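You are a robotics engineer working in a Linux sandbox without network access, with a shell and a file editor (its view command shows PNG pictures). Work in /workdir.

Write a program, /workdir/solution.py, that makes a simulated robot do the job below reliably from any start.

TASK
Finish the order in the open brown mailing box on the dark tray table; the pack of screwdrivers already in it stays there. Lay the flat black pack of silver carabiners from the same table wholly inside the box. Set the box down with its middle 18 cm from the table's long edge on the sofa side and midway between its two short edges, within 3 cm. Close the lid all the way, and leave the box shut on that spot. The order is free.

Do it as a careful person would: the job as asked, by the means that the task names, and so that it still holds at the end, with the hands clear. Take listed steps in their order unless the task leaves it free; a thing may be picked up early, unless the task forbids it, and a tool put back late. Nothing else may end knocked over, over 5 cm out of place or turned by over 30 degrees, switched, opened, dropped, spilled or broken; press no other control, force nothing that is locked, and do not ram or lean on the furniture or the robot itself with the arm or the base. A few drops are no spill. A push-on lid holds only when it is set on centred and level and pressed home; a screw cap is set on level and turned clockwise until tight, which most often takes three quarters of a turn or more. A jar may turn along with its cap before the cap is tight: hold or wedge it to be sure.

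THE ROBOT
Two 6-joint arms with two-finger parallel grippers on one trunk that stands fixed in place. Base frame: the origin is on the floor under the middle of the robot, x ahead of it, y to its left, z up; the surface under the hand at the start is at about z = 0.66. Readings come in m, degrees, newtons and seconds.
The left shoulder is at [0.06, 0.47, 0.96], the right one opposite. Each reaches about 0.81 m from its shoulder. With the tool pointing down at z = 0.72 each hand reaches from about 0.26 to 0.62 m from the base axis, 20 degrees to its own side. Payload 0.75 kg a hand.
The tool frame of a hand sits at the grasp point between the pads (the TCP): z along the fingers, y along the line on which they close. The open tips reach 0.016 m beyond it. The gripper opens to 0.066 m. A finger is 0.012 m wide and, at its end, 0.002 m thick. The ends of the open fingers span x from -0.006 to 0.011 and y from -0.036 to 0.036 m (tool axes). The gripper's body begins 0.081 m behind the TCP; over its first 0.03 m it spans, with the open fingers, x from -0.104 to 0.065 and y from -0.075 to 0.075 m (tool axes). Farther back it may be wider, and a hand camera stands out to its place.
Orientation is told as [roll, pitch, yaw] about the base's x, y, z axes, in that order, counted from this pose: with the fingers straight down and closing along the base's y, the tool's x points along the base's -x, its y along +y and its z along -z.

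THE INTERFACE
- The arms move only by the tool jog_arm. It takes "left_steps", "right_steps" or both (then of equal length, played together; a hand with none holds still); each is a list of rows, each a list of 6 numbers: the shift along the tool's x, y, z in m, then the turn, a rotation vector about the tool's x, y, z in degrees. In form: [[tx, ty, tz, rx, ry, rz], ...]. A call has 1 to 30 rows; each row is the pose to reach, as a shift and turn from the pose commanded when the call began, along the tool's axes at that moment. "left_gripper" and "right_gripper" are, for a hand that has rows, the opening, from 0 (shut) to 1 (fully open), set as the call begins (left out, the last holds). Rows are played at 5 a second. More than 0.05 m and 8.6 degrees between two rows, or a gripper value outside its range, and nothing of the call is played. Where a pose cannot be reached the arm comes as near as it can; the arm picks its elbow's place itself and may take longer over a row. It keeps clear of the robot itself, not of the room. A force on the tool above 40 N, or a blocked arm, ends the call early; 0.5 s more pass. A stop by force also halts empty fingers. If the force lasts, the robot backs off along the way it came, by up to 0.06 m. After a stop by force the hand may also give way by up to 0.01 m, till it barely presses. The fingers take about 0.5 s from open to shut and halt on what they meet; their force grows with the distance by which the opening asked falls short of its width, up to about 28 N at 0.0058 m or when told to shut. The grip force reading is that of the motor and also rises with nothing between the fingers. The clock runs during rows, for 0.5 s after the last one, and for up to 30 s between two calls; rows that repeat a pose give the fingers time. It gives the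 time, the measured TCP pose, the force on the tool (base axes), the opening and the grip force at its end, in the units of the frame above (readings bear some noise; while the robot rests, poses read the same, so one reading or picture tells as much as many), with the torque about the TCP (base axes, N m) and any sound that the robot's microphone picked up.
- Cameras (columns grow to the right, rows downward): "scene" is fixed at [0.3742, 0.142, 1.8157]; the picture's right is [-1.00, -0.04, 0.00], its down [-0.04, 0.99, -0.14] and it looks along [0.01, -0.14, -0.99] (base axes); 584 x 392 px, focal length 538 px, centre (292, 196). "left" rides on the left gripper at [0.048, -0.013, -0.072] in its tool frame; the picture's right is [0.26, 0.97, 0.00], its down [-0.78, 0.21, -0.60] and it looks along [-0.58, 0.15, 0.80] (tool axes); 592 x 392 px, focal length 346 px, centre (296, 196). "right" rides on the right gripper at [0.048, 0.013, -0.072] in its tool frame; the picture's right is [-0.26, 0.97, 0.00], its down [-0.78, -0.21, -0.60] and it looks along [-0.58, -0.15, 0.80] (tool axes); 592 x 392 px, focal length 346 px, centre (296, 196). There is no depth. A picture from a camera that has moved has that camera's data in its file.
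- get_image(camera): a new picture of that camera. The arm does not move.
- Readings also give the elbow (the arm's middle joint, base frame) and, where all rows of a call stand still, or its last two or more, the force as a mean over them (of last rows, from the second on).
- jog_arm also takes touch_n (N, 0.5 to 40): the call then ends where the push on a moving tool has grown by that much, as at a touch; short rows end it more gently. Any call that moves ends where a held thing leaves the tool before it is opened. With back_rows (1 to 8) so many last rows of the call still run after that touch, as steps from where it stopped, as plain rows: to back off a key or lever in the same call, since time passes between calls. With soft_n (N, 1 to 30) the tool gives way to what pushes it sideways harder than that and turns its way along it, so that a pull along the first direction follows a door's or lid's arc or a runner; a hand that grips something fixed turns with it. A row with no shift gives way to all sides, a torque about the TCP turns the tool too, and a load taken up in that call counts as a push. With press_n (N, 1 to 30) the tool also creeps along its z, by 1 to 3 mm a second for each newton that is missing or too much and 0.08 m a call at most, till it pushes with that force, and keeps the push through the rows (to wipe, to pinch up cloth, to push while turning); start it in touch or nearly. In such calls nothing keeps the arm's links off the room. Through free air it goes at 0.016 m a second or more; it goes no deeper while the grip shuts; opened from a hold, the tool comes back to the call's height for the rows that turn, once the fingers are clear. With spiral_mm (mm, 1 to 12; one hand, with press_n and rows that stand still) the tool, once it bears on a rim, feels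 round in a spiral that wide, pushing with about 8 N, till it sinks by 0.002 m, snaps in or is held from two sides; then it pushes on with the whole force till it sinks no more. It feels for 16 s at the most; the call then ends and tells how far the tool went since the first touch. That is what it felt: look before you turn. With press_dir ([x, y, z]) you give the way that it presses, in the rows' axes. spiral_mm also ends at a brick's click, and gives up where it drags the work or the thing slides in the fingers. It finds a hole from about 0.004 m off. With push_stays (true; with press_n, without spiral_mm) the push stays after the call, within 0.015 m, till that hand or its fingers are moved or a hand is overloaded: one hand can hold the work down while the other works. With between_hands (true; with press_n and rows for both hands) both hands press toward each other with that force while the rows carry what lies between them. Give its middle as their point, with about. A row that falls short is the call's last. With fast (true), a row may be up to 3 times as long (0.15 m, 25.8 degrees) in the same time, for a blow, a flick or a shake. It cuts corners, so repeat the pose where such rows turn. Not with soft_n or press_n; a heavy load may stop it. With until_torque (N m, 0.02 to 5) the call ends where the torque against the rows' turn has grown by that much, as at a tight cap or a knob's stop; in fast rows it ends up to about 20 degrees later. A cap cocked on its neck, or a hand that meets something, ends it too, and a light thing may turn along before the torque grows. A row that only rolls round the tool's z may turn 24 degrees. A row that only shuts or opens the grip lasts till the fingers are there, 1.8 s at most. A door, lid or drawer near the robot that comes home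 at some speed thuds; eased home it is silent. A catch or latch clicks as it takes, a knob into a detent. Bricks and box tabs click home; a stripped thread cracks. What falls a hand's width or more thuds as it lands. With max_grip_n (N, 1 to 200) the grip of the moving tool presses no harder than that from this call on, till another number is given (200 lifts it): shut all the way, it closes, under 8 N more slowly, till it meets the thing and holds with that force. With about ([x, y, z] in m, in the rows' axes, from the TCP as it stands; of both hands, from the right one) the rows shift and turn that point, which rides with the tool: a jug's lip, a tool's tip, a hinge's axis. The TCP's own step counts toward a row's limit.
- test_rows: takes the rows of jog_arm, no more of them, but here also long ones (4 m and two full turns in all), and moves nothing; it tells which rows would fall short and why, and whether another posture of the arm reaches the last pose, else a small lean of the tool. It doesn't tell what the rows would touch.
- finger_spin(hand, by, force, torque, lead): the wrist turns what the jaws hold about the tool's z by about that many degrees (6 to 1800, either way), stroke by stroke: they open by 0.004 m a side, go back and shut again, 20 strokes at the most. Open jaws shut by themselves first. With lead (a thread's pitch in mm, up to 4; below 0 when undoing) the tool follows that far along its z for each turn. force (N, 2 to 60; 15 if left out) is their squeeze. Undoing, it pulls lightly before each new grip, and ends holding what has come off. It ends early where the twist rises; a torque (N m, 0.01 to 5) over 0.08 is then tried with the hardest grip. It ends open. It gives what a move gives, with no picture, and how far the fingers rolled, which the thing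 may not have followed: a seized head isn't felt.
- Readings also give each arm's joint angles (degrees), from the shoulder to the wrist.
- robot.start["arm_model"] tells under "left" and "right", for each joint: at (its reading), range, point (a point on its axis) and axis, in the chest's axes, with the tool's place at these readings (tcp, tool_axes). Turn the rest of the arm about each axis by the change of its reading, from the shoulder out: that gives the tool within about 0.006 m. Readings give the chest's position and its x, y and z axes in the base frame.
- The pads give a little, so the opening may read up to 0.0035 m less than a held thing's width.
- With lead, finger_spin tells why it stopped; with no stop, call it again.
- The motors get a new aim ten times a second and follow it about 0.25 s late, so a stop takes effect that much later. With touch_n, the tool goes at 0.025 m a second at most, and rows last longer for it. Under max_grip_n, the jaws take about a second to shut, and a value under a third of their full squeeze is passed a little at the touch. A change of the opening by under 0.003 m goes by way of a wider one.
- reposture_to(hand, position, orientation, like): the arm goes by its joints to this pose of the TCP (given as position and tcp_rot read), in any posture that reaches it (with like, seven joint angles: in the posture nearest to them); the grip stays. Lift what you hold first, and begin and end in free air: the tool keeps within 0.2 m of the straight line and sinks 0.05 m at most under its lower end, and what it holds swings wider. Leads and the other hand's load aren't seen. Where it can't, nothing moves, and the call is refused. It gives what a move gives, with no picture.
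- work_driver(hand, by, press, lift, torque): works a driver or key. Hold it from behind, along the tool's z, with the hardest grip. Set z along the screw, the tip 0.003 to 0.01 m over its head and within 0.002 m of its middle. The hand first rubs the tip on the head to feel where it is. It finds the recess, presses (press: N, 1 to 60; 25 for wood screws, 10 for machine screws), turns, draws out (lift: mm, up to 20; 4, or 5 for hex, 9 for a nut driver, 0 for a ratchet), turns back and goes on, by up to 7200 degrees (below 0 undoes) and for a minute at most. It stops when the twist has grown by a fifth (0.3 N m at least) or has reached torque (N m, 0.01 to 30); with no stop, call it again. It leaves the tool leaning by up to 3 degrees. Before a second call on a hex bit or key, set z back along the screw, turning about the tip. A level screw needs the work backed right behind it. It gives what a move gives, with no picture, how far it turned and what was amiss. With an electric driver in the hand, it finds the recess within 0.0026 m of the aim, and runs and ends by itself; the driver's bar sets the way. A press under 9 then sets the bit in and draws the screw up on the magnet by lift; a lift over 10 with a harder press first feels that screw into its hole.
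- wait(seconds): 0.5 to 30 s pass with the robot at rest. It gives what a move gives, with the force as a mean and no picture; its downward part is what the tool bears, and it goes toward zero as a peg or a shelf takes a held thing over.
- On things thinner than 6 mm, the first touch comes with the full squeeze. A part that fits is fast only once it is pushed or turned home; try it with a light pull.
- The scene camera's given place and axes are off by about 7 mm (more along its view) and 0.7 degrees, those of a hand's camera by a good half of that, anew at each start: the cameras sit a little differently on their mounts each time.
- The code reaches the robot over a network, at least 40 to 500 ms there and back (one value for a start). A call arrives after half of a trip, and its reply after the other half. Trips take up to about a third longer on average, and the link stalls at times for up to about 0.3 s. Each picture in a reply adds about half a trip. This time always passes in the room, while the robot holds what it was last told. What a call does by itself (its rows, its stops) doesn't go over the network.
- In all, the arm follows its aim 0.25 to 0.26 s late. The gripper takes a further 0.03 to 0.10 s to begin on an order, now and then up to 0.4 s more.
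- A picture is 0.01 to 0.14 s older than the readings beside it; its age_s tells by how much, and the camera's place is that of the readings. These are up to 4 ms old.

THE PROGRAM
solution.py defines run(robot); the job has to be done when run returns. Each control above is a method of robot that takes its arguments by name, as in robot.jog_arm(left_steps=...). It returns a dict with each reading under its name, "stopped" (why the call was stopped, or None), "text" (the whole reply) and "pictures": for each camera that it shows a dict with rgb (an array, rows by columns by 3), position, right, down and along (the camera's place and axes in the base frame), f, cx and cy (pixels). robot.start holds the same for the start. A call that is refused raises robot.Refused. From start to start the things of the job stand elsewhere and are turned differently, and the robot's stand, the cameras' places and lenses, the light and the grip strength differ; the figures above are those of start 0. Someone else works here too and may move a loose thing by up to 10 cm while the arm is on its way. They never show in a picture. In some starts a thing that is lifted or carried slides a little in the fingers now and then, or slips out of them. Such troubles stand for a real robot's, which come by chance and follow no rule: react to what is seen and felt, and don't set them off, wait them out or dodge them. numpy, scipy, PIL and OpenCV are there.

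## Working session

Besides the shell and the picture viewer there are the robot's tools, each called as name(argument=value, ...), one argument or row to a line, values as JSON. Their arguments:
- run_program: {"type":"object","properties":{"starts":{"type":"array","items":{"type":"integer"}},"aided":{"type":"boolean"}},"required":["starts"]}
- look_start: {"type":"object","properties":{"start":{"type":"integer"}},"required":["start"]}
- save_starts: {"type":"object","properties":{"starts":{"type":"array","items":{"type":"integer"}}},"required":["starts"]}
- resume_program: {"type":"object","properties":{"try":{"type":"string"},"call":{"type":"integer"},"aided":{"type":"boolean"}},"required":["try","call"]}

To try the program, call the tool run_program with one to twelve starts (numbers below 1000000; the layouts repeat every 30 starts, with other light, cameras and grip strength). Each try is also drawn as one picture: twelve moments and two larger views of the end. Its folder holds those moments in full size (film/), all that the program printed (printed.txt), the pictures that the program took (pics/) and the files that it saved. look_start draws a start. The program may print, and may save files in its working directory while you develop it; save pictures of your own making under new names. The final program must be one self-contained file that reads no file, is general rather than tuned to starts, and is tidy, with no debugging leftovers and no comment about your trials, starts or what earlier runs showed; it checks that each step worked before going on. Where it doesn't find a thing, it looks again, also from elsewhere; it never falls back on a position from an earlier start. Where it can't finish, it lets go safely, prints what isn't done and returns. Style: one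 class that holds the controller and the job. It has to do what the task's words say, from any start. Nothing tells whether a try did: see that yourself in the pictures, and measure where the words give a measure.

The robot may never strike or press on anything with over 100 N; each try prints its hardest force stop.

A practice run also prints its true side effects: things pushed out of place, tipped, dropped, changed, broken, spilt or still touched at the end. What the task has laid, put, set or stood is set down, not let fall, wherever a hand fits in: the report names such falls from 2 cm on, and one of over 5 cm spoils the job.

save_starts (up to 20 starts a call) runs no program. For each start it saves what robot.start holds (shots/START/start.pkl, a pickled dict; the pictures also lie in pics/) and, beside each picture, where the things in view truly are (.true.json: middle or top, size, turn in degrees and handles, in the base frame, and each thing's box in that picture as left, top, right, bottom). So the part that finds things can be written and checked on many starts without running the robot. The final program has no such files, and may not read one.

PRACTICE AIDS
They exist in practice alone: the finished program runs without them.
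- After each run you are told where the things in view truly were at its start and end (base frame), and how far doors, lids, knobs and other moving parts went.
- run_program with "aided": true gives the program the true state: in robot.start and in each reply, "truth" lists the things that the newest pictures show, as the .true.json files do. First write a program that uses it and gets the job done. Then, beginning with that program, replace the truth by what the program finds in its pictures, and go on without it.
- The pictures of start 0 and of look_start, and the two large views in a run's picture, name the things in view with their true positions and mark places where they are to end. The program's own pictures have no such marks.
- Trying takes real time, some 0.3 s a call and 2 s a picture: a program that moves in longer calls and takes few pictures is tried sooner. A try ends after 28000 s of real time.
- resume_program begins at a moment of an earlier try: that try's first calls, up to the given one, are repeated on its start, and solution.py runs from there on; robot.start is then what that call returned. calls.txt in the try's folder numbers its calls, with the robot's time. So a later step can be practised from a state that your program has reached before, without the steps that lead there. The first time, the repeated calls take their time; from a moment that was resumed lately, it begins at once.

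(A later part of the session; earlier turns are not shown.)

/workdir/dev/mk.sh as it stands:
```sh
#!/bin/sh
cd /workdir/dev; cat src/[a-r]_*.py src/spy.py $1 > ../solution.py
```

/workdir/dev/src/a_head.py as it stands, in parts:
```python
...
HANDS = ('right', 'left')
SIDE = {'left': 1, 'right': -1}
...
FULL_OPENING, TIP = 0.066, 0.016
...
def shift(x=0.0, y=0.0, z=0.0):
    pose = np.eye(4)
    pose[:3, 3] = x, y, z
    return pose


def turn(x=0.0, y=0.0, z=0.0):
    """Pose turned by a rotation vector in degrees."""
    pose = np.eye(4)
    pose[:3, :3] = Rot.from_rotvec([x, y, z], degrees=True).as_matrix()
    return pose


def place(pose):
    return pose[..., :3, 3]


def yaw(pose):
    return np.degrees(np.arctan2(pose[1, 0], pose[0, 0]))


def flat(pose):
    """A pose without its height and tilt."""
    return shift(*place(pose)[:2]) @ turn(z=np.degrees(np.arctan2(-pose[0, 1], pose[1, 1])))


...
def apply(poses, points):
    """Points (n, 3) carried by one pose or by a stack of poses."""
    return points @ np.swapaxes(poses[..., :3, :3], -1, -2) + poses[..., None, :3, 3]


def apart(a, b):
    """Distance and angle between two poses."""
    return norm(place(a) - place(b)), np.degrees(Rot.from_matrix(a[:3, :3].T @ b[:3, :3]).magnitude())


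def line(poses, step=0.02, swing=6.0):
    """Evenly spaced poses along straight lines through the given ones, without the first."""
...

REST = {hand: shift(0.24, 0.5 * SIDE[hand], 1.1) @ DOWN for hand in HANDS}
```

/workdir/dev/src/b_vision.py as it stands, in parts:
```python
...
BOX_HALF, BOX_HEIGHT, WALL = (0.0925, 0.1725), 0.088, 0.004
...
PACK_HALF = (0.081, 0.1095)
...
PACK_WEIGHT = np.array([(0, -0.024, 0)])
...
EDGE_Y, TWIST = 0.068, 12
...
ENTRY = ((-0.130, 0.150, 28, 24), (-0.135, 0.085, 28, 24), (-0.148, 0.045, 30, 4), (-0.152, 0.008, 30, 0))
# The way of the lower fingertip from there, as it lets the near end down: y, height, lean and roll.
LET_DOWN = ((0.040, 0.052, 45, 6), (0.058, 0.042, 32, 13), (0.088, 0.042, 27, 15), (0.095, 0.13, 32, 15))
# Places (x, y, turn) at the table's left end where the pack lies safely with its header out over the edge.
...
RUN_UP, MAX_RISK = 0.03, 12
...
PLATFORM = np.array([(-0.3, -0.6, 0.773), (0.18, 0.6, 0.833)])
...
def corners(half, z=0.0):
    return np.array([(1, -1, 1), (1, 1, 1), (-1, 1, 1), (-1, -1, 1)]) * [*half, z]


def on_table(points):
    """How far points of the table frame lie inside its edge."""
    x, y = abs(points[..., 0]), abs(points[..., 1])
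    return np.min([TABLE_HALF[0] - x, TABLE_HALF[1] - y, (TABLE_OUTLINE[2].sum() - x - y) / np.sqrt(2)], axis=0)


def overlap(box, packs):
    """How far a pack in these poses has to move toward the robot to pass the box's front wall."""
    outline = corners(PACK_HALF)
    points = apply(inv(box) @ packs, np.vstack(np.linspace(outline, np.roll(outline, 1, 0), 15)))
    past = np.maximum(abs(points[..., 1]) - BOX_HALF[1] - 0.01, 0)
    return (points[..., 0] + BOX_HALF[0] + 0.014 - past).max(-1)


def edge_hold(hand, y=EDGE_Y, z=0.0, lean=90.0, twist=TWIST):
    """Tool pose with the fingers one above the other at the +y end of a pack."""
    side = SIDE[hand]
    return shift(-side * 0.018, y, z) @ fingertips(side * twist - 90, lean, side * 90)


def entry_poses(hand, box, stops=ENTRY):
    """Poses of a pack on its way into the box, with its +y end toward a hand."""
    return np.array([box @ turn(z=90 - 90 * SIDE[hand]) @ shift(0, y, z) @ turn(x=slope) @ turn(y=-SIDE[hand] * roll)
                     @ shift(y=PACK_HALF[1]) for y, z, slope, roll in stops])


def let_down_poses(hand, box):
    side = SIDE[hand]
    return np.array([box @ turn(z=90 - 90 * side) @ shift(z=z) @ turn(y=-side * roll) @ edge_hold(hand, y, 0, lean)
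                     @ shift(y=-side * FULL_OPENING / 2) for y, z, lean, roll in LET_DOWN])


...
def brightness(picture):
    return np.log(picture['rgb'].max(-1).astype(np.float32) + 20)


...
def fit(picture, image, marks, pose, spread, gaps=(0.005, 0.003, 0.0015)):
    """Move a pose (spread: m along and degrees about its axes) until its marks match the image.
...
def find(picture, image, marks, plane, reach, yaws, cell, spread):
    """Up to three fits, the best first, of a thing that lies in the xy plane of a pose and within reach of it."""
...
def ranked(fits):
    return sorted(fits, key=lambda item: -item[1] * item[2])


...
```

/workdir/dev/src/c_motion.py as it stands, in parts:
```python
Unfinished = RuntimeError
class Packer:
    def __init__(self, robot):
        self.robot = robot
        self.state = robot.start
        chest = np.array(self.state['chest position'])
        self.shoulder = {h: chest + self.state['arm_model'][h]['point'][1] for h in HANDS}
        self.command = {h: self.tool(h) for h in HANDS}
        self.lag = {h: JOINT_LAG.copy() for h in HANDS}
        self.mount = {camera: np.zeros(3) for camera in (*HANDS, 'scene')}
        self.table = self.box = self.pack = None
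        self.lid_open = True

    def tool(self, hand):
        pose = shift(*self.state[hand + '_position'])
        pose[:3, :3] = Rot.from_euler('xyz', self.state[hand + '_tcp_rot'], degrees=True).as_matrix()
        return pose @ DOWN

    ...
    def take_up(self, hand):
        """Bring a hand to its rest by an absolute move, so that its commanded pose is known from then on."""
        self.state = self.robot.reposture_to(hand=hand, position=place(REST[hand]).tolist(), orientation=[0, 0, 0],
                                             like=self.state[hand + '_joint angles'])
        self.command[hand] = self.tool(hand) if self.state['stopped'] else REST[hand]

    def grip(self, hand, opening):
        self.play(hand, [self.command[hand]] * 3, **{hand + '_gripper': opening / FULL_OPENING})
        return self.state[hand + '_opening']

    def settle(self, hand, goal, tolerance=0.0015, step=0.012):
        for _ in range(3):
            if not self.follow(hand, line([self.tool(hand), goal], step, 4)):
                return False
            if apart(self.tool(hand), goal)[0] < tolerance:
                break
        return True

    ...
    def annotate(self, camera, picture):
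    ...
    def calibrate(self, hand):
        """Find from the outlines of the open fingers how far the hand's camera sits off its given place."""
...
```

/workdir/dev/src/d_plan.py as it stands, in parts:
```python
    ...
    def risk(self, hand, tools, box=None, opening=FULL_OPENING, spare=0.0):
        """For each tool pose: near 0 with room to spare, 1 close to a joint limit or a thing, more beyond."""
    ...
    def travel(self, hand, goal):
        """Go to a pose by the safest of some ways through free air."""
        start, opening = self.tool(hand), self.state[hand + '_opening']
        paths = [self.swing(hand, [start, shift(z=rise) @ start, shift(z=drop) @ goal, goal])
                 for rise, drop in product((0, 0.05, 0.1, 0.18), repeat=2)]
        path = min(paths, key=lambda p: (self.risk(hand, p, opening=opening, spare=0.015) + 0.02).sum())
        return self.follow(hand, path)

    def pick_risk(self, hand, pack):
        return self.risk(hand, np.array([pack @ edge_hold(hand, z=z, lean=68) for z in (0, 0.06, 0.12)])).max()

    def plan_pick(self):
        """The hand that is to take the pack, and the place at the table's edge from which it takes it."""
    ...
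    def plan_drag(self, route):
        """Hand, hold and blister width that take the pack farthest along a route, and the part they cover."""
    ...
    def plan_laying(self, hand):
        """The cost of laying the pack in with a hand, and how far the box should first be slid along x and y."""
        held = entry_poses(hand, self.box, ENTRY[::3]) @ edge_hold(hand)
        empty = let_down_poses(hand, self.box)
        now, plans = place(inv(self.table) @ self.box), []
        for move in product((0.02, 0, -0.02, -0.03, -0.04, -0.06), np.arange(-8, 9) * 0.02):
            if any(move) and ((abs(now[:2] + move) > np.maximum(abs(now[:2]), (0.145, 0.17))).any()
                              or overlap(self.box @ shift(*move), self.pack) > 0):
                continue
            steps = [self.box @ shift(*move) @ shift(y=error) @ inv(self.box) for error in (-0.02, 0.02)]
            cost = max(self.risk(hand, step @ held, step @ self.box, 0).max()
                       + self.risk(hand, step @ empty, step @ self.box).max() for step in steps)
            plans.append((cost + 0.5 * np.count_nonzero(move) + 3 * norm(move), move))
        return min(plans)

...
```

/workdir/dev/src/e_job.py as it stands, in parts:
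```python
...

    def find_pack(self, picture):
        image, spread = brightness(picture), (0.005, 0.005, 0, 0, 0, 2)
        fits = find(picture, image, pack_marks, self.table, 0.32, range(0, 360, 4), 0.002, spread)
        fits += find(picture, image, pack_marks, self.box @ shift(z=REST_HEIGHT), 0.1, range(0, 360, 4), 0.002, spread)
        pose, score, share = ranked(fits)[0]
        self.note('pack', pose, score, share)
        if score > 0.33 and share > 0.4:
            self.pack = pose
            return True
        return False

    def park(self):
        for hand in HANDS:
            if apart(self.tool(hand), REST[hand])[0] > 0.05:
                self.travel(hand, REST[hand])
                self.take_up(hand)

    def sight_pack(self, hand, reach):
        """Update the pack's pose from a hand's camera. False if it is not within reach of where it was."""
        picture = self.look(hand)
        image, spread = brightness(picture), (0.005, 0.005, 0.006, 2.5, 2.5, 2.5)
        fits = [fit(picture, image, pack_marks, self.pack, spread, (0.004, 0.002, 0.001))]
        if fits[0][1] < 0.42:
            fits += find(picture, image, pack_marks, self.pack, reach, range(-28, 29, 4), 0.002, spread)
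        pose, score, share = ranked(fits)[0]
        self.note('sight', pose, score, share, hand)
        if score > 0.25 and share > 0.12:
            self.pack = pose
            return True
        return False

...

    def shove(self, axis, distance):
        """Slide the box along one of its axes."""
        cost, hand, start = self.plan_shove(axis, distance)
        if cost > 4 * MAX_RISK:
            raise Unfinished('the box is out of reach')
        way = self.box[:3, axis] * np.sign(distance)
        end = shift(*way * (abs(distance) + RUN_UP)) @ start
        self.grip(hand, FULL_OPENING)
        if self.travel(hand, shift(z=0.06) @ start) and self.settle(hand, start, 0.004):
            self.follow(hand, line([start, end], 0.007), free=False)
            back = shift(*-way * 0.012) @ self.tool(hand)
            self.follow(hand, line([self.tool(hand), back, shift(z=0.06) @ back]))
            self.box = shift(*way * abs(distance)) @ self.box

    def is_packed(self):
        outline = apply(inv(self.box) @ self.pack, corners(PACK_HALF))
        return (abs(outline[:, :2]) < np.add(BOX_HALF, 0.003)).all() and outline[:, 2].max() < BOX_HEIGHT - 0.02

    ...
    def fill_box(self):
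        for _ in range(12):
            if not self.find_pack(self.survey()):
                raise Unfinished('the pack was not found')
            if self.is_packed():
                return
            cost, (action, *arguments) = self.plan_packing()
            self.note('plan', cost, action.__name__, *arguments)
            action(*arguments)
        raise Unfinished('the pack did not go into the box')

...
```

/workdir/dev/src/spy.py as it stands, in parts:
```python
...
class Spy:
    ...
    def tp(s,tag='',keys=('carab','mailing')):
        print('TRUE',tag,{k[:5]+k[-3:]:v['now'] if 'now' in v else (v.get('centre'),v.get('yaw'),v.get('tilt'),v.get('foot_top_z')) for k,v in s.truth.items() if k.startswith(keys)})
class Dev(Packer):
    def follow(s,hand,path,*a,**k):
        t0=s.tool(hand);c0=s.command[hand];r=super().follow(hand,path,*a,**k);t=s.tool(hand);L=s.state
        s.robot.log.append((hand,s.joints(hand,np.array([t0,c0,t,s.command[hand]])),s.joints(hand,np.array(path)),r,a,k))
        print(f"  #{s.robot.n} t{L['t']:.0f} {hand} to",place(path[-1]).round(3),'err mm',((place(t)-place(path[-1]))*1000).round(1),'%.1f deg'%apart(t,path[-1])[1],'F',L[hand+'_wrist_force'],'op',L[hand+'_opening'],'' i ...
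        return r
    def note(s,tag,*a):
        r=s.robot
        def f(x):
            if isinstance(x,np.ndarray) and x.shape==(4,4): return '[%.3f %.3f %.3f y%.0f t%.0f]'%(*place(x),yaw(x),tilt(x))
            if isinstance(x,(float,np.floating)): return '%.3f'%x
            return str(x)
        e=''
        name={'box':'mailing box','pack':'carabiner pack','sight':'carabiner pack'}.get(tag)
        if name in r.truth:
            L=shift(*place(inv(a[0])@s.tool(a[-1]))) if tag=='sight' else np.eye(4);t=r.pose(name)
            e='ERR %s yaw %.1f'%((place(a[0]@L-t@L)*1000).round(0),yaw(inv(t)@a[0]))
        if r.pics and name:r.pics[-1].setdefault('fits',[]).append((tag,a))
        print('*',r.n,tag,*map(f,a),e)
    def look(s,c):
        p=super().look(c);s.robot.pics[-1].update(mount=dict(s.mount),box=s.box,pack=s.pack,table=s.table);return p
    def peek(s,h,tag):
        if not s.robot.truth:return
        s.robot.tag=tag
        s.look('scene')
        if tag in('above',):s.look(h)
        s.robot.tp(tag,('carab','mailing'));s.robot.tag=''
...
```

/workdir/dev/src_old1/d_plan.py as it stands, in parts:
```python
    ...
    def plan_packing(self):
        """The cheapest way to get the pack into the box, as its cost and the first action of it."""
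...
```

View /tmp/m.png

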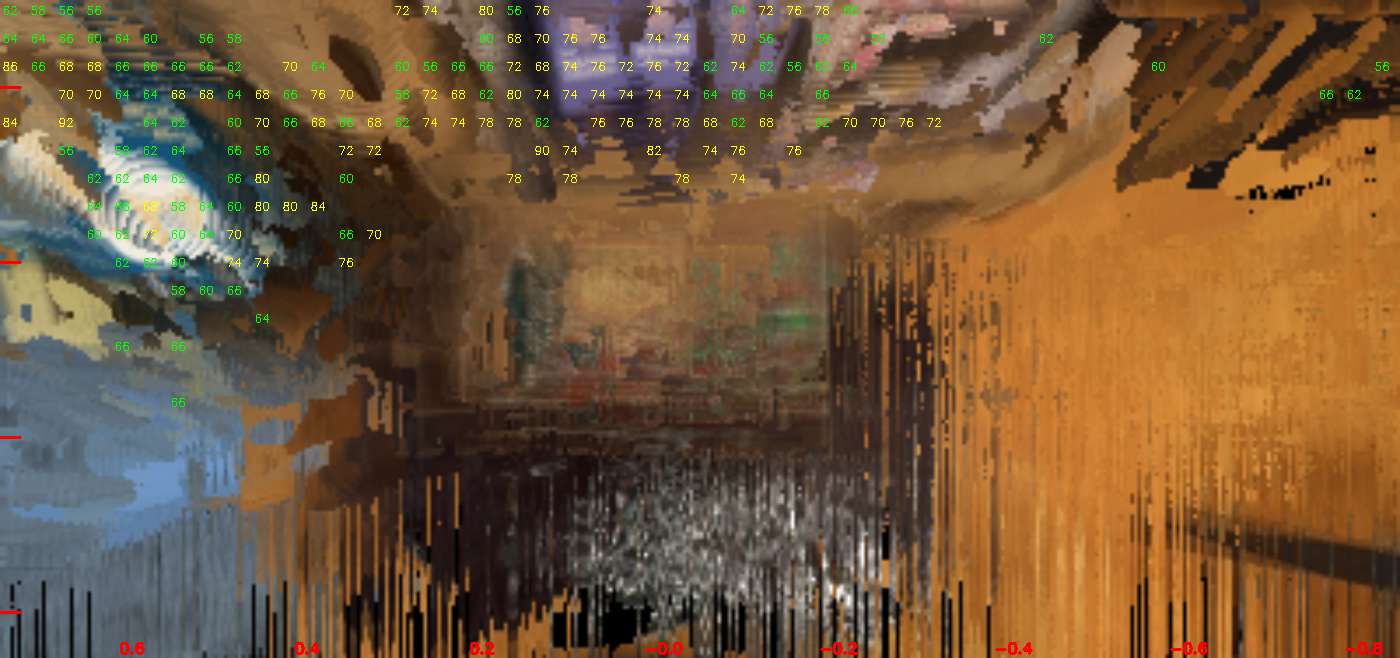

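```bash
cd /workdir/dev; python3 - <<'E'
s=open('src/b_vision.py').read()
s=s.replace('''def let_down_poses(hand, box):
    side = SIDE[hand]
    return np.array([box @ turn(z=90 - 90 * side) @ shift(z=z) @ turn(y=-side * roll) @ edge_hold(hand, y, 0, lean)
                     @ shift(y=-side * FULL_OPENING / 2) for y, z, lean, roll in LET_DOWN])''','''def let_down_paths(hand, box):
    """Paths of the open hand that let the pack down and leave the box, rolled less or more toward the robot."""
    side = SIDE[hand]
    return np.array([[box @ turn(z=90 - 90 * side) @ shift(z=z) @ turn(y=-side * roll) @ edge_hold(hand, y, 0, lean)
                      @ shift(y=-side * FULL_OPENING / 2) for y, z, lean in LET_DOWN] for roll in (0, 7, 14)])''')
s=s.replace('y, height, lean and roll.\nLET_DOWN = ((0.040, 0.052, 45, 6), (0.058, 0.042, 32, 13), (0.088, 0.042, 27, 15), (0.095, 0.13, 32, 15))','y, height and lean.\nLET_DOWN = ((0.040, 0.052, 45), (0.058, 0.042, 32), (0.088, 0.042, 27), (0.095, 0.13, 32))')
open('src/b_vision.py','w').write(s)
s=open('src/d_plan.py').read()
s=s.replace("let_down_poses","let_down_paths").replace("self.risk(hand, step @ empty, step @ self.box).max()","self.risk(hand, step @ empty, step @ self.box).max(1).min()").replace("self.pack) > 0):","self.pack) > 0.005):")
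s=s.replace("""        self.table = self.box""","XX")
open('src/d_plan.py','w').write(s)

s=open('src/e_job.py').read()
a=s.index('    def find_pack');b=s.index('    def park')
s=s[:a]+'''    def find_pack(self, picture):
        """Look for the pack flat on the table, and at any slant in, on or against the box."""
        image, yaws = brightness(picture), range(0, 360, 4)
        lying = find(picture, image, pack_marks, self.table, 0.33, yaws, 0.002, (0.005, 0.005, 0, 0, 0, 2))[0]
        if lying[1] < 0.45 or overlap(self.box, lying[0]) > 0.02:
            spread = (0.005, 0.005, 0.015, 9, 9, 2)
            slanting = ranked([fit(picture, image, pack_marks, lying[0], spread),
                               *find(picture, image, pack_marks, self.box @ shift(z=0.04), 0.2, yaws, 0.002, spread)])[0]
            if overlap(self.box, slanting[0]) > 0.02 and slanting[1] > lying[1] or slanting[1] > lying[1] + 0.1:
                lying = slanting
        pose, score, share = lying
        self.note('pack', pose, score, share)
        if score > 0.3 and share > 0.4:
            self.pack = pose
            return True
        return False

    def sight_pack(self, camera, expected):
        """The pack's pose as a camera sees it near an expected one, or None."""
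        picture = self.look(camera)
        image = brightness(picture)
        spread = (0.005, 0.005, 0.001, 3, 3, 2.5) if camera == 'scene' else (0.005, 0.005, 0.006, 2.5, 2.5, 2.5)
        fits = [fit(picture, image, pack_marks, expected, spread, (0.004, 0.002, 0.001))]
        if fits[0][1] < 0.42:
            fits += find(picture, image, pack_marks, expected, 0.05, range(-20, 21, 4), 0.002, spread)
        pose, score, share = ranked(fits)[0]
        self.note('sight', pose, score, share, camera)
        return pose if score > 0.27 and share > 0.2 else None

'''+s[b:]
a=s.index('    def sight_pack(self, hand');b=s.index('    def shove')
s=s[:a]+'''    def go(self, hand, poses, step=0.012, **options):
        """Lead the tool along straight lines through some poses."""
        return self.follow(hand, line([self.tool(hand), *poses], step, 350 * step), **options)

    def straddle(self, hand, hold):
        """Guided by the hand's camera, set the open fingertips on the card astride a blister."""
        views = np.array([shift(z=0.1) @ self.pack @ hold @ shift(back) for back in (0.07, 0.04, 0)])
        self.travel(hand, views[(self.risk(hand, views) + [0, 0.3, 0.6]).argmin()])
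        seen = self.pack
        for height in (0.03, 0.01):
            seen = self.sight_pack(hand, seen)
            if seen is None or (np.array(apart(seen @ hold, self.pack @ hold)) > [0.04, 15]).any():
                return False
            self.settle(hand, seen @ shift(z=height) @ hold, 0.002)
        self.note('offset', place(seen @ hold - self.pack @ hold))
        self.go(hand, [seen @ shift(z=-0.004) @ hold], 0.003, free=False, touch_n=8)
        return True

    def drag_pack(self, hand, hold, width, route):
        opening = width + 0.015
        self.grip(hand, opening)
        if self.straddle(hand, hold):
            if abs(self.grip(hand, 0) - width) < 0.007:
                self.follow(hand, shift(z=0.001) @ route @ inv(self.pack) @ self.tool(hand), free=False)
            self.grip(hand, opening)
            self.go(hand, [shift(z=0.04) @ self.tool(hand)])

    def holding(self, hand):
        return 0.0005 < self.state[hand + '_opening'] < 0.017

    def pick_up(self, hand):
        """Reach under the header where it stands out over the table's edge, raise it and pinch it."""
        self.grip(hand, FULL_OPENING)
        self.travel(hand, self.pack @ edge_hold(hand, 0.13, 0.1, 50, 2))
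        seen = self.sight_pack(hand, self.pack)
        hold = edge_hold(hand)
        if seen is None or apart(seen @ hold, self.pack @ hold)[0] > 0.045:
            return False
        self.note('offset', place(seen @ hold - self.pack @ hold))
        pack = shift(*place(seen @ hold - self.pack @ hold)) @ self.pack
        before, under, raised, pinched = (pack @ edge_hold(hand, y, z, 69) for y, z in (
            (0.14, 0.004), (EDGE_Y - 0.002, 0.004), (EDGE_Y - 0.005, 0.03), (EDGE_Y - 0.008, 0.06)))
        if (self.go(hand, [shift(z=0.07) @ before, before, under], 0.016)
                and self.go(hand, [raised], 0.005, free=False, touch_n=25)):
            self.go(hand, [pinched], 0.007, free=False, **{hand + '_gripper': 0})
            self.peek('scene', 'pinched')
            if self.holding(hand):
                return True
        self.go(hand, [under], 0.007, free=False, **{hand + '_gripper': 1})
        self.go(hand, [before, shift(z=0.1) @ before])
        return False

    def lift(self, hand):
        """Raise the pack until its far end is above the box's rim, clear of the platform."""
        raised = shift(z=0.14) @ self.tool(hand)
        outline = apply(self.pack, corners(PACK_HALF))
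        away = max(0, PLATFORM[1, 0] + 0.04 - outline[:, 0].min())
        return self.go(hand, [shift(z=-0.05) @ raised, shift(away) @ raised], 0.02)

    def lay_in(self, hand, flip):
        """Align the held pack over the box by the scene camera, stand its far end in it and let the near end down."""
        hold, aim = edge_hold(hand), self.box
        far_end = shift(y=-PACK_HALF[1])
        wanted = entry_poses(hand, self.box)[0]
        aligned = False
        for _ in range(5):
            if not self.go(hand, [entry_poses(hand, aim)[0] @ hold], 0.02):
                break
            seen = self.sight_pack('scene', wanted @ flip)
            if seen is None:
                break
            seen, goal = flat(seen @ flip @ far_end), flat(wanted @ far_end)
            aim = goal @ inv(seen) @ flat(self.tool(hand) @ inv(hold) @ far_end) @ inv(goal) @ self.box
            self.note('aim', inv(goal) @ seen, inv(self.box) @ aim)
            self.robot.tp('aim')
            aligned = (np.array(apart(seen, goal)) < [0.012, 4]).all()
            if aligned:
                break
        if not aligned:
            return False
        path = entry_poses(hand, aim) @ hold
        self.go(hand, path[:3], 0.008)
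        self.peek('scene', 'in')
        self.go(hand, path[3:], 0.005, free=False, touch_n=12)
        self.peek('scene', 'down')
        self.grip(hand, FULL_OPENING)
        self.peek('scene', 'open')
        paths = let_down_paths(hand, self.box)
        offset = shift(*place(path[-1] - entry_poses(hand, self.box)[-1] @ hold))
        path = offset @ paths[self.risk(hand, paths).max(1).argmin()]
        self.go(hand, path[:2], 0.007, free=False)
        self.peek('scene', 'low')
        self.go(hand, path[2:3], 0.007, free=False)
        self.peek('scene', 'off')
        self.go(hand, path[3:])
        return True

    def hand_over(self, giver, taker):
        """The other hand pinches the foot of the held pack, and the first one lets go."""
        meeting = self.meeting(giver, taker)
        if not self.go(giver, [meeting @ edge_hold(giver)], 0.02):
            return False
        self.grip(taker, FULL_OPENING)
        self.travel(taker, meeting @ FLIP @ edge_hold(taker, 0.14, 0.1, 50, 2))
        seen = self.sight_pack(taker, meeting)
        if seen is None:
            return False
        before, around = (seen @ FLIP @ edge_hold(taker, y, 0.006) for y in (0.145, EDGE_Y))
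        if not (self.go(taker, [shift(z=0.05) @ before, before, around], 0.016) and 0.005 < self.grip(taker, 0) < 0.017):
            self.grip(taker, FULL_OPENING)
            self.go(taker, [before])
            return False
        self.grip(giver, FULL_OPENING)
        self.go(giver, [self.tool(giver) @ shift(z=-0.08)])
        self.travel(giver, REST[giver])
        return True

    def carry_pack(self, picker, layer):
        if self.pick_up(picker) and self.lift(picker):
            if picker == layer:
                self.lay_in(layer, np.eye(4))
            elif self.hand_over(picker, layer):
                self.lay_in(layer, FLIP)
        if self.holding(picker) or self.holding(layer):
            raise Unfinished('still holding')

    def next_step(self):
        """Take the next step toward getting the pack from the table into the box."""
        picker, spot = self.plan_pick()
        tip = place(inv(self.table) @ self.pack @ edge_hold(picker) @ shift(z=TIP))
        self.note('step', picker, inv(self.table) @ spot, inv(self.table) @ self.pack, on_table(tip))
        if on_table(tip) > -0.013 or apart(self.pack, spot)[1] > 15 or self.pick_risk(picker, self.pack) > MAX_RISK:
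            route = self.route(spot)
            lack = 0.035 - on_table(apply(inv(self.table) @ route[len(route) // 4:], PACK_WEIGHT)).min()
            room = 0.145 - (inv(self.table) @ self.box)[0, 3]
            if lack > 0 and room > 0.012:
                return self.shove(0, min(lack + 0.015, room))
            return self.drag_pack(*self.plan_drag(route))
        (cost, move), layer = self.plan_laying(picker), picker
        if cost > MAX_RISK:
            layer = HANDS[picker == HANDS[0]]
            cost, move = self.plan_laying(layer)
        self.note('lay', cost, layer, move)
        if cost > MAX_RISK:
            raise Unfinished('the inside of the box is out of reach')
        if any(move):
            axis = np.flatnonzero(move)[0]
            return self.shove(axis, move[axis])
        return self.carry_pack(picker, layer)

'''+s[b:]
s=s.replace('''            cost, (action, *arguments) = self.plan_packing()
            self.note('plan', cost, action.__name__, *arguments)
            action(*arguments)
''','''            self.next_step()
''')
s=s.replace('''        for hand in HANDS:
            self.mount[hand], score = self.calibrate(hand, self.annotate(hand, self.robot.start['pictures'][hand]))
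            self.note('mount', self.mount[hand], score)
''','').replace('''            self.take_up(hand)
        if not self.find_table''','''            self.take_up(hand)
            self.calibrate(hand)
        if not self.find_table''')
s=s.replace("< np.add(BOX_HALF, 0.003)).all() and outline[:, 2].max() < BOX_HEIGHT - 0.02","< np.add(BOX_HALF, 0.008)).all() and outline[:, 2].max() < BOX_HEIGHT")
open('src/e_job.py','w').write(s)
s=open('src/a_head.py').read()
s=s.replace("REST = {","FLIP = turn(z=180)\nREST = {")
open('src/a_head.py','w').write(s)
s=open('src/spy.py').read()
s=s.replace("if tag=='sight' else","if tag=='sight' and a[-1]!='scene' else")
s=s.replace("""        print('TRUE',tag,{k[:5]+k[-3:]:v['now'] if 'now' in v else (v.get('centre'),v.get('yaw'),v.get('tilt'),v.get('foot_top_z')) for k,v in s.truth.items() if k.startswith(keys)})""",
"""        if not s.truth:return
        B=s.pose('mailing box');P=inv(B)@s.pose('carabiner pack');t=s.truth['carabiner pack']
        print('TRUE',s.n,tag,'pack in box',(place(P)*1000).round(),'y%.0f'%yaw(P),'t',t['tilt'],((np.array(t['foot_top_z'])-.66)*1000).round(),'box',place(B)[:2],'%.0f'%yaw(B),'lid',s.truth['mailing box lid']['now'])""")
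open('src/spy.py','w').write(s)
E
python3 p1.py 2 5 6 11 12 18; ./mk.sh j1.py
```

```text
2 left 0 | m42 | drag 3.1 l x5 -90/20 37/37 | pick 0.6 | lay 0.1 [0. 0.]
5 left 0 | m47 | drag 2.9 l x5 -90/30 35/35 | pick 0.2 | lay 0.9 [0.  0.1] | sh 0.2
6 right -168 | m43 | drag 4.5 r x-46 90/10 16/28 | m43 | drag 1.2 r x5 90/10 12/12 | pick 0.2 | lay 0.1 [0. 0.]
11 right 147 | m65 | drag 1.6 l x-46 90/0 24/24 | pick 0.3 | lay 10689.8 [0. 0.] | other 186.2 [ 0.02 -0.02] | sh 1.5 | sh 0.0 | meet [0.337 0.125 0.86 ] 180 0.0
12 right 180 | m47 | drag 1.1 r x5 -90/10 14/14 | pick 0.2 | lay 1.6 [-0.04 -0.16] | sh 0.0 | sh 0.0
18 right -168 | m43 | drag 1.1 r x5 90/0 21/21 | pick 0.1 | lay 1.0 [ 0.   -0.12] | sh 0.5
```

run_program(
  starts=[1,19],
  aided=true,
)

```text
start 1: the program ran to its end; ended at 225 s after 93 calls; force stops 0; side effects: none; picture: runs/022_start1/film.png
truly, at the start (base frame, m): carabiner pack middle [0.299, -0.149, 0.667], turned -177.0 degrees; mailing box middle [0.496, 0.016, 0.704], turned -90.0 degrees; tray table top [0.407, 0.0, 0.66], turned -90.0 degrees; mailing box lid middle [0.606, 0.016, 0.855], turned to 100.0 degrees (shut 0.0, open 100.0); screwdriver pack middle [0.494, 0.016, 0.678], turned 0.0 degrees
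truly, at the end (base frame, m): mailing box middle [0.424, 0.012, 0.704], turned -94.0 degrees; mailing box lid middle [0.409, 0.013, 0.748], turned to -0.0 degrees (shut 0.0, open 100.0)
truly, parts that move: mailing box lid turns from 0 (shut) to 100 (open) degrees: 100 at the start, -0 to 100 on the way, -0 at the end

start 19: the program ran to its end; ended at 244 s after 106 calls; force stops 0; side effects: none; picture: runs/022_start19/film.png
truly, at the start (base frame, m): carabiner pack middle [0.34, -0.03, 0.667], turned 0.0 degrees; mailing box middle [0.536, 0.06, 0.704], turned -90.0 degrees; tray table top [0.457, 0.05, 0.66], turned -90.0 degrees; mailing box lid middle [0.646, 0.06, 0.855], turned to 100.0 degrees (shut 0.0, open 100.0)
truly, at the end (base frame, m): carabiner pack middle [0.482, -0.011, 0.699], turned 2.0 degrees; mailing box middle [0.48, 0.049, 0.704], turned -88.0 degrees; tray table top [0.457, 0.05, 0.66], turned -90.0 degrees; mailing box lid middle [0.465, 0.048, 0.756], turned to 4.5 degrees (shut 0.0, open 100.0)
truly, parts that move: mailing box lid turns from 0 (shut) to 100 (open) degrees: 100 at the start, 4.5 to 100 on the way, 4.5 at the end
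```

```bash
cd /workdir/dev; grep -v '^$' ../runs/022_start1/printed.txt | grep -v 'repost\|1.1 \]' | cut -c1-140 | head -90
```

```text
* 3 mount [ 0.0018  0.001  -0.0014] 0.784 
* 6 mount [-0.003  -0.0011  0.0054] 0.901 
* 7 platform [-0.0059  0.      0.    ] 0.671 [-0.0064 -0.0014  0.0222] 
* 8 box [0.499 0.033 0.660 y-0 t0] 0.576 1.000 ERR [ 3. 17.  0.] yaw -0.4
* 8 pack [0.300 -0.131 0.660 y-177 t0] 0.641 1.000 ERR [ 1. 18.  0.] yaw -0.1
* 8 step right [-0.110 -0.257 0.000 y-168 t0] [-0.101 -0.152 0.000 y-176 t0] 0.054 
* 8 drag 1.129 right [0.005 0.018 0.016 y-90 t170] 11 11 
  #10 t27 right to [ 0.293 -0.08   0.764] err mm [-0.6 -2.4 -3.7] 0.5 deg F [3.0, 5.3, 5.1] op 0.0461 
* 11 sight [0.286 -0.157 0.655 y175 t3] 0.611 0.613 right ERR [  2. -11.  -3.] yaw -8.3
  #12 t33 right to [ 0.281 -0.176  0.701] err mm [-2.8 -1.4 -3.3] 0.7 deg F [4.5, 8.5, -2.1] op 0.0461 
  #13 t34 right to [ 0.281 -0.176  0.701] err mm [-0.4 -3.3 -3.2] 0.6 deg F [5.4, 9.0, -8.3] op 0.0461 
  #14 t35 right to [ 0.281 -0.176  0.701] err mm [-0.  -0.2 -1.4] 0.2 deg F [-1.4, -4.1, -7.5] op 0.0461 
* 15 sight [0.315 -0.110 0.656 y175 t2] 0.711 0.168 right ERR [  0. -10.  -5.] yaw -8.3
* 18 box [0.499 0.033 0.660 y-1 t0] 0.578 1.000 ERR [ 3. 17.  0.] yaw -0.7
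* 18 pack [0.308 -0.079 0.660 y-177 t0] 0.648 1.000 ERR [ 2. 18.  0.] yaw -0.2
* 18 step right [-0.110 -0.257 0.000 y-168 t0] [-0.094 -0.100 0.000 y-176 t0] 0.095 
* 18 drag 1.130 right [0.005 0.018 0.016 y-90 t170] 16 16 
  #21 t57 right to [ 0.3   -0.028  0.764] err mm [2.2 2.4 3.5] 0.8 deg F [2.5, 5.4, 5.6] op 0.0461 
* 22 sight [0.292 -0.104 0.655 y175 t3] 0.596 0.650 right ERR [  2. -11.  -3.] yaw -7.8
  #23 t65 right to [ 0.287 -0.124  0.701] err mm [-0.   0.   0.1] 0.1 deg F [8.8, 14.8, -9.2] op 0.0461 
* 24 sight [0.307 -0.108 0.656 y175 t1] 0.597 0.304 right ERR [-0. -9. -4.] yaw -8.4
  #25 t67 right to [ 0.301 -0.126  0.682] err mm [1.1 1.7 2. ] 0.4 deg F [-7.8, -12.2, 8.3] op 0.0461 
  #26 t68 right to [ 0.301 -0.126  0.682] err mm [-0.4 -1.2 -0.2] 0.3 deg F [3.2, 5.7, 2.0] op 0.0461 
* 26 offset [-0.0026 -0.0293 -0.0046] 
  TEXT 27 ["stopped in row 2 (right hand): the force on the tool changed by as much as was asked; the commanded pose now lies on the row's l
  #27 t69 right to [ 0.301 -0.126  0.668] err mm [-0.  -1.3 11.5] 0.1 deg F [0.6, 1.1, -2.2] op 0.0461 STOP
  #29 t74 right to [ 0.29  -0.285  0.68 ] err mm [3.5 7.4 6.1] 1.0 deg F [9.0, 10.8, -12.4] op 0.0315 
  #31 t77 right to [ 0.294 -0.278  0.727] err mm [5.  5.3 6.3] 1.3 deg F [6.8, 8.0, -11.0] op 0.0454 
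* 34 box [0.499 0.033 0.660 y-0 t0] 0.576 1.000 ERR [ 3. 17.  0.] yaw -0.4
* 34 pack [0.294 -0.229 0.660 y-169 t0] 0.626 0.962 ERR [ 1. 18.  0.] yaw -0.7
* 34 step right [-0.110 -0.257 0.000 y-168 t0] [-0.106 -0.251 0.000 y-168 t0] -0.021 
* 34 lay 0.124 right (0, np.float64(0.0)) 
  #36 t92 right to [ 0.307 -0.372  0.77 ] err mm [-4.5 -0.6 -0.7] 0.6 deg F [3.5, -0.3, 5.3] op 0.0654 
* 37 sight [0.315 -0.247 0.661 y-176 t4] 0.486 0.814 right ERR [12. -0.  0.] yaw -7.8
* 37 offset [ 0.0108 -0.017   0.0007] 
  #38 t100 right to [ 0.303 -0.329  0.67 ] err mm [-3.  -0.2  0. ] 0.7 deg F [7.0, -2.8, 0.2] op 0.0654 
  #39 t102 right to [ 0.302 -0.326  0.696] err mm [-2.1 -1.7 -5.5] 0.9 deg F [4.6, -3.3, -17.3] op 0.0658 
  #40 t104 right to [ 0.302 -0.323  0.726] err mm [-1.6 -0.1 -4. ] 1.1 deg F [5.8, 0.9, -15.0] op 0.0019 
TRUE 41 pinched pack in box [-205. -250.   33.] y-168 t 18 [ 0. 81.] box [0.496 0.016] 0 lid 100.0
  #42 t106 right to [ 0.327 -0.324  0.862] err mm [-0.4 -1.6 -6.6] 1.0 deg F [-5.7, 0.4, -12.6] op 0.0014 
  #43 t111 right to [ 0.482 -0.011  0.894] err mm [ -0.4  -2.  -11.8] 1.4 deg F [-14.8, -13.3, 2.6] op 0.0014 
* 44 sight [0.500 0.087 0.848 y-168 t42] 0.633 0.965 scene ERR [ 7. 14.  7.] yaw -0.7
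* 44 aim [-0.007 -0.020 0.000 y-4 t0] [0.003 -0.024 0.000 y4 t0] 
TRUE 44 aim pack in box [ -3.  57. 181.] y-167 t 43 [ 90. 286.] box [0.496 0.016] 0 lid 100.0
  #45 t113 right to [ 0.488 -0.036  0.894] err mm [-0.1  0.3 -0.1] 0.2 deg F [1.2, 3.3, -10.8] op 0.0014 
* 46 sight [0.501 0.066 0.861 y-164 t42] 0.625 0.967 scene ERR [ 8. 14.  8.] yaw -0.5
* 46 aim [-0.001 -0.000 0.000 y0 t0] [0.001 -0.024 0.000 y4 t0] 
TRUE 46 aim pack in box [ -3.  36. 193.] y-163 t 43 [102. 298.] box [0.496 0.016] 0 lid 100.0
  #47 t118 right to [ 0.483 -0.012  0.801] err mm [-1.6 -0.   0.3] 0.2 deg F [-14.6, -11.7, 5.2] op 0.0014 
TRUE 48 in pack in box [-5. 54. 90.] y-173 t 36 [ 16. 179.] box [0.496 0.016] 0 lid 100.0
  #49 t121 right to [ 0.482 -0.007  0.765] err mm [0.3 4.2 6. ] 0.5 deg F [-14.9, -11.2, 9.9] op 0.0019 
TRUE 50 down pack in box [-4. 65. 65.] y-175 t 29 [  4. 139.] box [0.496 0.016] 0 lid 100.0
TRUE 52 open pack in box [-2. 62. 41.] y-178 t 20 [ 4. 92.] box [0.496 0.016] 0 lid 100.0
  #53 t126 right to [ 0.486 -0.031  0.731] err mm [-0.2  1.1  3.1] 0.4 deg F [-15.1, -13.5, 7.0] op 0.0659 
TRUE 54 low pack in box [-1. 60. 31.] y-179 t 11 [ 9. 68.] box [0.496 0.016] 0 lid 100.0
  #55 t128 right to [ 0.486 -0.059  0.73 ] err mm [-0.8  1.4  5.1] 0.5 deg F [14.2, 12.5, -11.7] op 0.0659 
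TRUE 56 off pack in box [-1. 60. 31.] y-179 t 11 [ 9. 68.] box [0.496 0.016] 0 lid 100.0
  #57 t130 right to [ 0.486 -0.068  0.819] err mm [ 0.2 -0.5  6.1] 0.2 deg F [14.4, 12.5, -8.0] op 0.0659 
* 60 box [0.499 0.033 0.660 y-1 t0] 0.558 1.000 ERR [ 3. 17.  0.] yaw -0.6
* 60 pack [0.498 0.094 0.695 y-179 t10] 0.560 1.000 ERR [ 3. 18.  4.] yaw 0.1
* 60 error [-0.0758 -0.014 ] 
  #63 t151 left to [0.453 0.034 0.799] err mm [-0.2  0.2 -2.5] 0.3 deg F [-16.8, 20.0, 3.5] op 0.0659 
  #64 t153 left to [0.453 0.034 0.739] err mm [ 0.1  0.  -2.9] 0.6 deg F [-17.2, 19.9, 6.0] op 0.0659 
  #65 t157 left to [0.348 0.035 0.739] err mm [ 2.8  1.7 -5.6] 0.8 deg F [13.8, -17.5, -8.8] op 0.0659 
  #66 t159 left to [0.362 0.037 0.794] err mm [-5.3  6.  -9.6] 1.6 deg F [-2.0, 1.5, -8.6] op 0.0659 
* 69 box [0.426 0.030 0.660 y-4 t0] 0.592 1.000 ERR [ 2. 18.  0.] yaw -0.0
* 69 error [-0.0017 -0.0103] 
* 69 lid 1.066 right 
  #71 t174 right to [ 0.571 -0.196  0.937] err mm [ 0.9 -0.4  2.6] 0.6 deg F [3.7, -0.5, 4.6] op 0.0 
  #72 t176 right to [ 0.576 -0.124  0.903] err mm [ 1.9 -0.6  3.8] 1.0 deg F [-19.3, -8.1, 3.3] op 0.0 
  #73 t181 right to [ 0.424 -0.113  0.888] err mm [-2.4 -1.4 -2.9] 0.6 deg F [14.3, 5.6, -8.8] op 0.0 
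  #74 t183 right to [ 0.419 -0.169  0.911] err mm [-1.4 -2.1 -3.2] 1.1 deg F [12.4, 5.7, -8.2] op 0.0 
* 77 box [0.429 0.034 0.660 y-4 t0] 0.661 1.000 ERR [ 5. 22.  0.] yaw -0.4
  #79 t199 left to [0.497 0.032 0.818] err mm [-0.3  0.1 -1.6] 0.9 deg F [-16.2, 17.4, 2.7] op 0.0 
  #80 t200 left to [0.497 0.032 0.796] err mm [ 0.8 -2.   1.2] 0.6 deg F [3.0, -2.5, 5.6] op 0.0 
  TEXT 81 ["stopped in row 17 (left hand): the force on the tool changed by as much as was asked; the commanded pose now lies on the row's l
  #81 t204 left to [0.497 0.032 0.754] err mm [ 0.4 -1.7 21.2] 0.8 deg F [2.1, -2.0, 0.9] op 0.0 STOP
  #82 t206 left to [0.497 0.032 0.818] err mm [-0.7  1.8  7.8] 0.3 deg F [-1.3, 1.7, -8.7] op 0.0 
* 82 press 0.099 
TRUE 83 pressed pack in box [-2. 60. 31.] y180 t 11 [ 8. 68.] box [0.424 0.012] -4 lid 4.5
  #85 t210 left to [0.358 0.04  0.818] err mm [ 0.5  2.3 -1.9] 0.5 deg F [13.4, -18.5, -6.1] op 0.0 
  #86 t211 left to [0.358 0.04  0.796] err mm [ 2.3 -3.3 14.4] 1.8 deg F [3.2, -3.7, 5.3] op 0.0 
  #87 t212 left to [0.358 0.04  0.796] err mm [ 0.2  0.4 -0.4] 0.3 deg F [-12.5, 17.5, 2.6] op 0.0 
  TEXT 88 ["stopped in row 17 (left hand): the force on the tool changed by as much as was asked; the commanded pose now lies on the row's l
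  #88 t216 left to [0.358 0.04  0.754] err mm [ 0.5  0.6 14.5] 0.4 deg F [-0.9, -0.2, 1.3] op 0.0 STOP
  #89 t217 left to [0.358 0.04  0.818] err mm [ 0.2 -0.9  0.8] 0.3 deg F [-0.5, 2.8, -8.7] op 0.0 
* 89 press 0.092 
TRUE 90 pressed pack in box [-2. 60. 31.] y180 t 11 [ 8. 68.] box [0.424 0.012] -4 lid -0.0
* 93 box [0.429 0.032 0.660 y-4 t0] 0.710 1.000 ERR [ 5. 20.  0.] yaw -0.2
* 93 error [-0.0047 -0.012 ] 
```

```bash
cd /workdir/dev; ls; cat mk.sh; cat j1.py; wc -l src/*; cat src/a_head.py
```

```text
c1.py
c2.py
c3.py
c4.py
c5.py
c6.py
c7.py
c8.py
c9.py
common.py
e1.py
e10.py
e2.py
e3.py
e4.py
e5.py
e6.py
e7.py
e8.py
e9.py
fing.pkl
g.py
h1.py
hm.py
j1.py
jl.py
k1.py
kin.py
l.py
lay.py
lib0.py
lines.pkl
m1.py
m2.py
m3.py
mk.sh
mont.py
off.py
p1.py
packs.pkl
packs2.pkl
packs3.pkl
q.py
rect1.py
src
src_old1
t1.py
t2.py
t3.py
t3b.py
t3c.py
t5.py
t6.py
t7.py
v.py
vis0.py
#!/bin/sh
cd /workdir/dev; cat src/[a-r]_*.py src/spy.py $1 > ../solution.py
def experiment(r): Dev(r).run()
   85 src/a_head.py
  265 src/b_vision.py
  167 src/c_motion.py
  121 src/d_plan.py
  310 src/e_job.py
   65 src/spy.py
 1013 total
from itertools import product

import cv2
import numpy as np
from numpy.linalg import inv, norm
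from scipy.spatial.transform import Rotation as Rot

HANDS = ('right', 'left')
SIDE = {'left': 1, 'right': -1}
UPPER_ARM, FOREARM, WRIST = 0.306, 0.300, 0.200
FULL_OPENING, TIP = 0.066, 0.016
DOWN = np.diag([-1.0, 1.0, -1.0, 1.0])
FLANGE = Rot.from_matrix([[0, 0, 1], [0, 1, 0], [-1, 0, 0]])
# Reading less command of each joint after it has turned backward (first row) or forward.
JOINT_LAG = np.radians([[0.15, 2.1, 0.7, 0.3, 0.3, 0.3], [-0.1, -0.1, -0.4, -0.3, -0.4, -0.3]])
JOINT_LIMITS = np.array([(-170, -175, 31, -140, 14, -170), (170, -10, 155, 140, 122, 170)])


def shift(x=0.0, y=0.0, z=0.0):
    pose = np.eye(4)
    pose[:3, 3] = x, y, z
    return pose


def turn(x=0.0, y=0.0, z=0.0):
    """Pose turned by a rotation vector in degrees."""
    pose = np.eye(4)
    pose[:3, :3] = Rot.from_rotvec([x, y, z], degrees=True).as_matrix()
    return pose


def place(pose):
    return pose[..., :3, 3]


def yaw(pose):
    return np.degrees(np.arctan2(pose[1, 0], pose[0, 0]))


def flat(pose):
    """A pose without its height and tilt."""
    return shift(*place(pose)[:2]) @ turn(z=np.degrees(np.arctan2(-pose[0, 1], pose[1, 1])))


def tilt(pose):
    return np.degrees(np.arccos(np.clip(pose[2, 2], -1, 1)))


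def unit(vectors):
    return vectors / norm(vectors, axis=-1, keepdims=True)


def apply(poses, points):
    """Points (n, 3) carried by one pose or by a stack of poses."""
    return points @ np.swapaxes(poses[..., :3, :3], -1, -2) + poses[..., None, :3, 3]


def apart(a, b):
    """Distance and angle between two poses."""
    return norm(place(a) - place(b)), np.degrees(Rot.from_matrix(a[:3, :3].T @ b[:3, :3]).magnitude())


def line(poses, step=0.02, swing=6.0):
    """Evenly spaced poses along straight lines through the given ones, without the first."""
    out = []
    for a, b in zip(poses, poses[1:]):
        move = place(b) - place(a)
        spin = Rot.from_matrix(a[:3, :3].T @ b[:3, :3]).as_rotvec(degrees=True)
        count = int(max(norm(move) / step, norm(spin) / swing)) + 1
        out += [shift(*move * t) @ a @ turn(*spin * t) for t in np.arange(1, count + 1) / count]
    return np.array(out)


def tightness(room):
    """Cost of having only so much room (m)."""
    return np.exp(-np.maximum(room, -0.1) / 0.004)


def fingertips(heading, lean, roll=0.0):
    """Tool pose with the fingertips at the origin, pointing down and by lean toward a heading."""
    return turn(z=heading) @ turn(y=-lean) @ turn(z=roll) @ DOWN @ shift(-0.003, 0, -TIP)


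FLIP = turn(z=180)
REST = {hand: shift(0.24, 0.5 * SIDE[hand], 1.1) @ DOWN for hand in HANDS}
```

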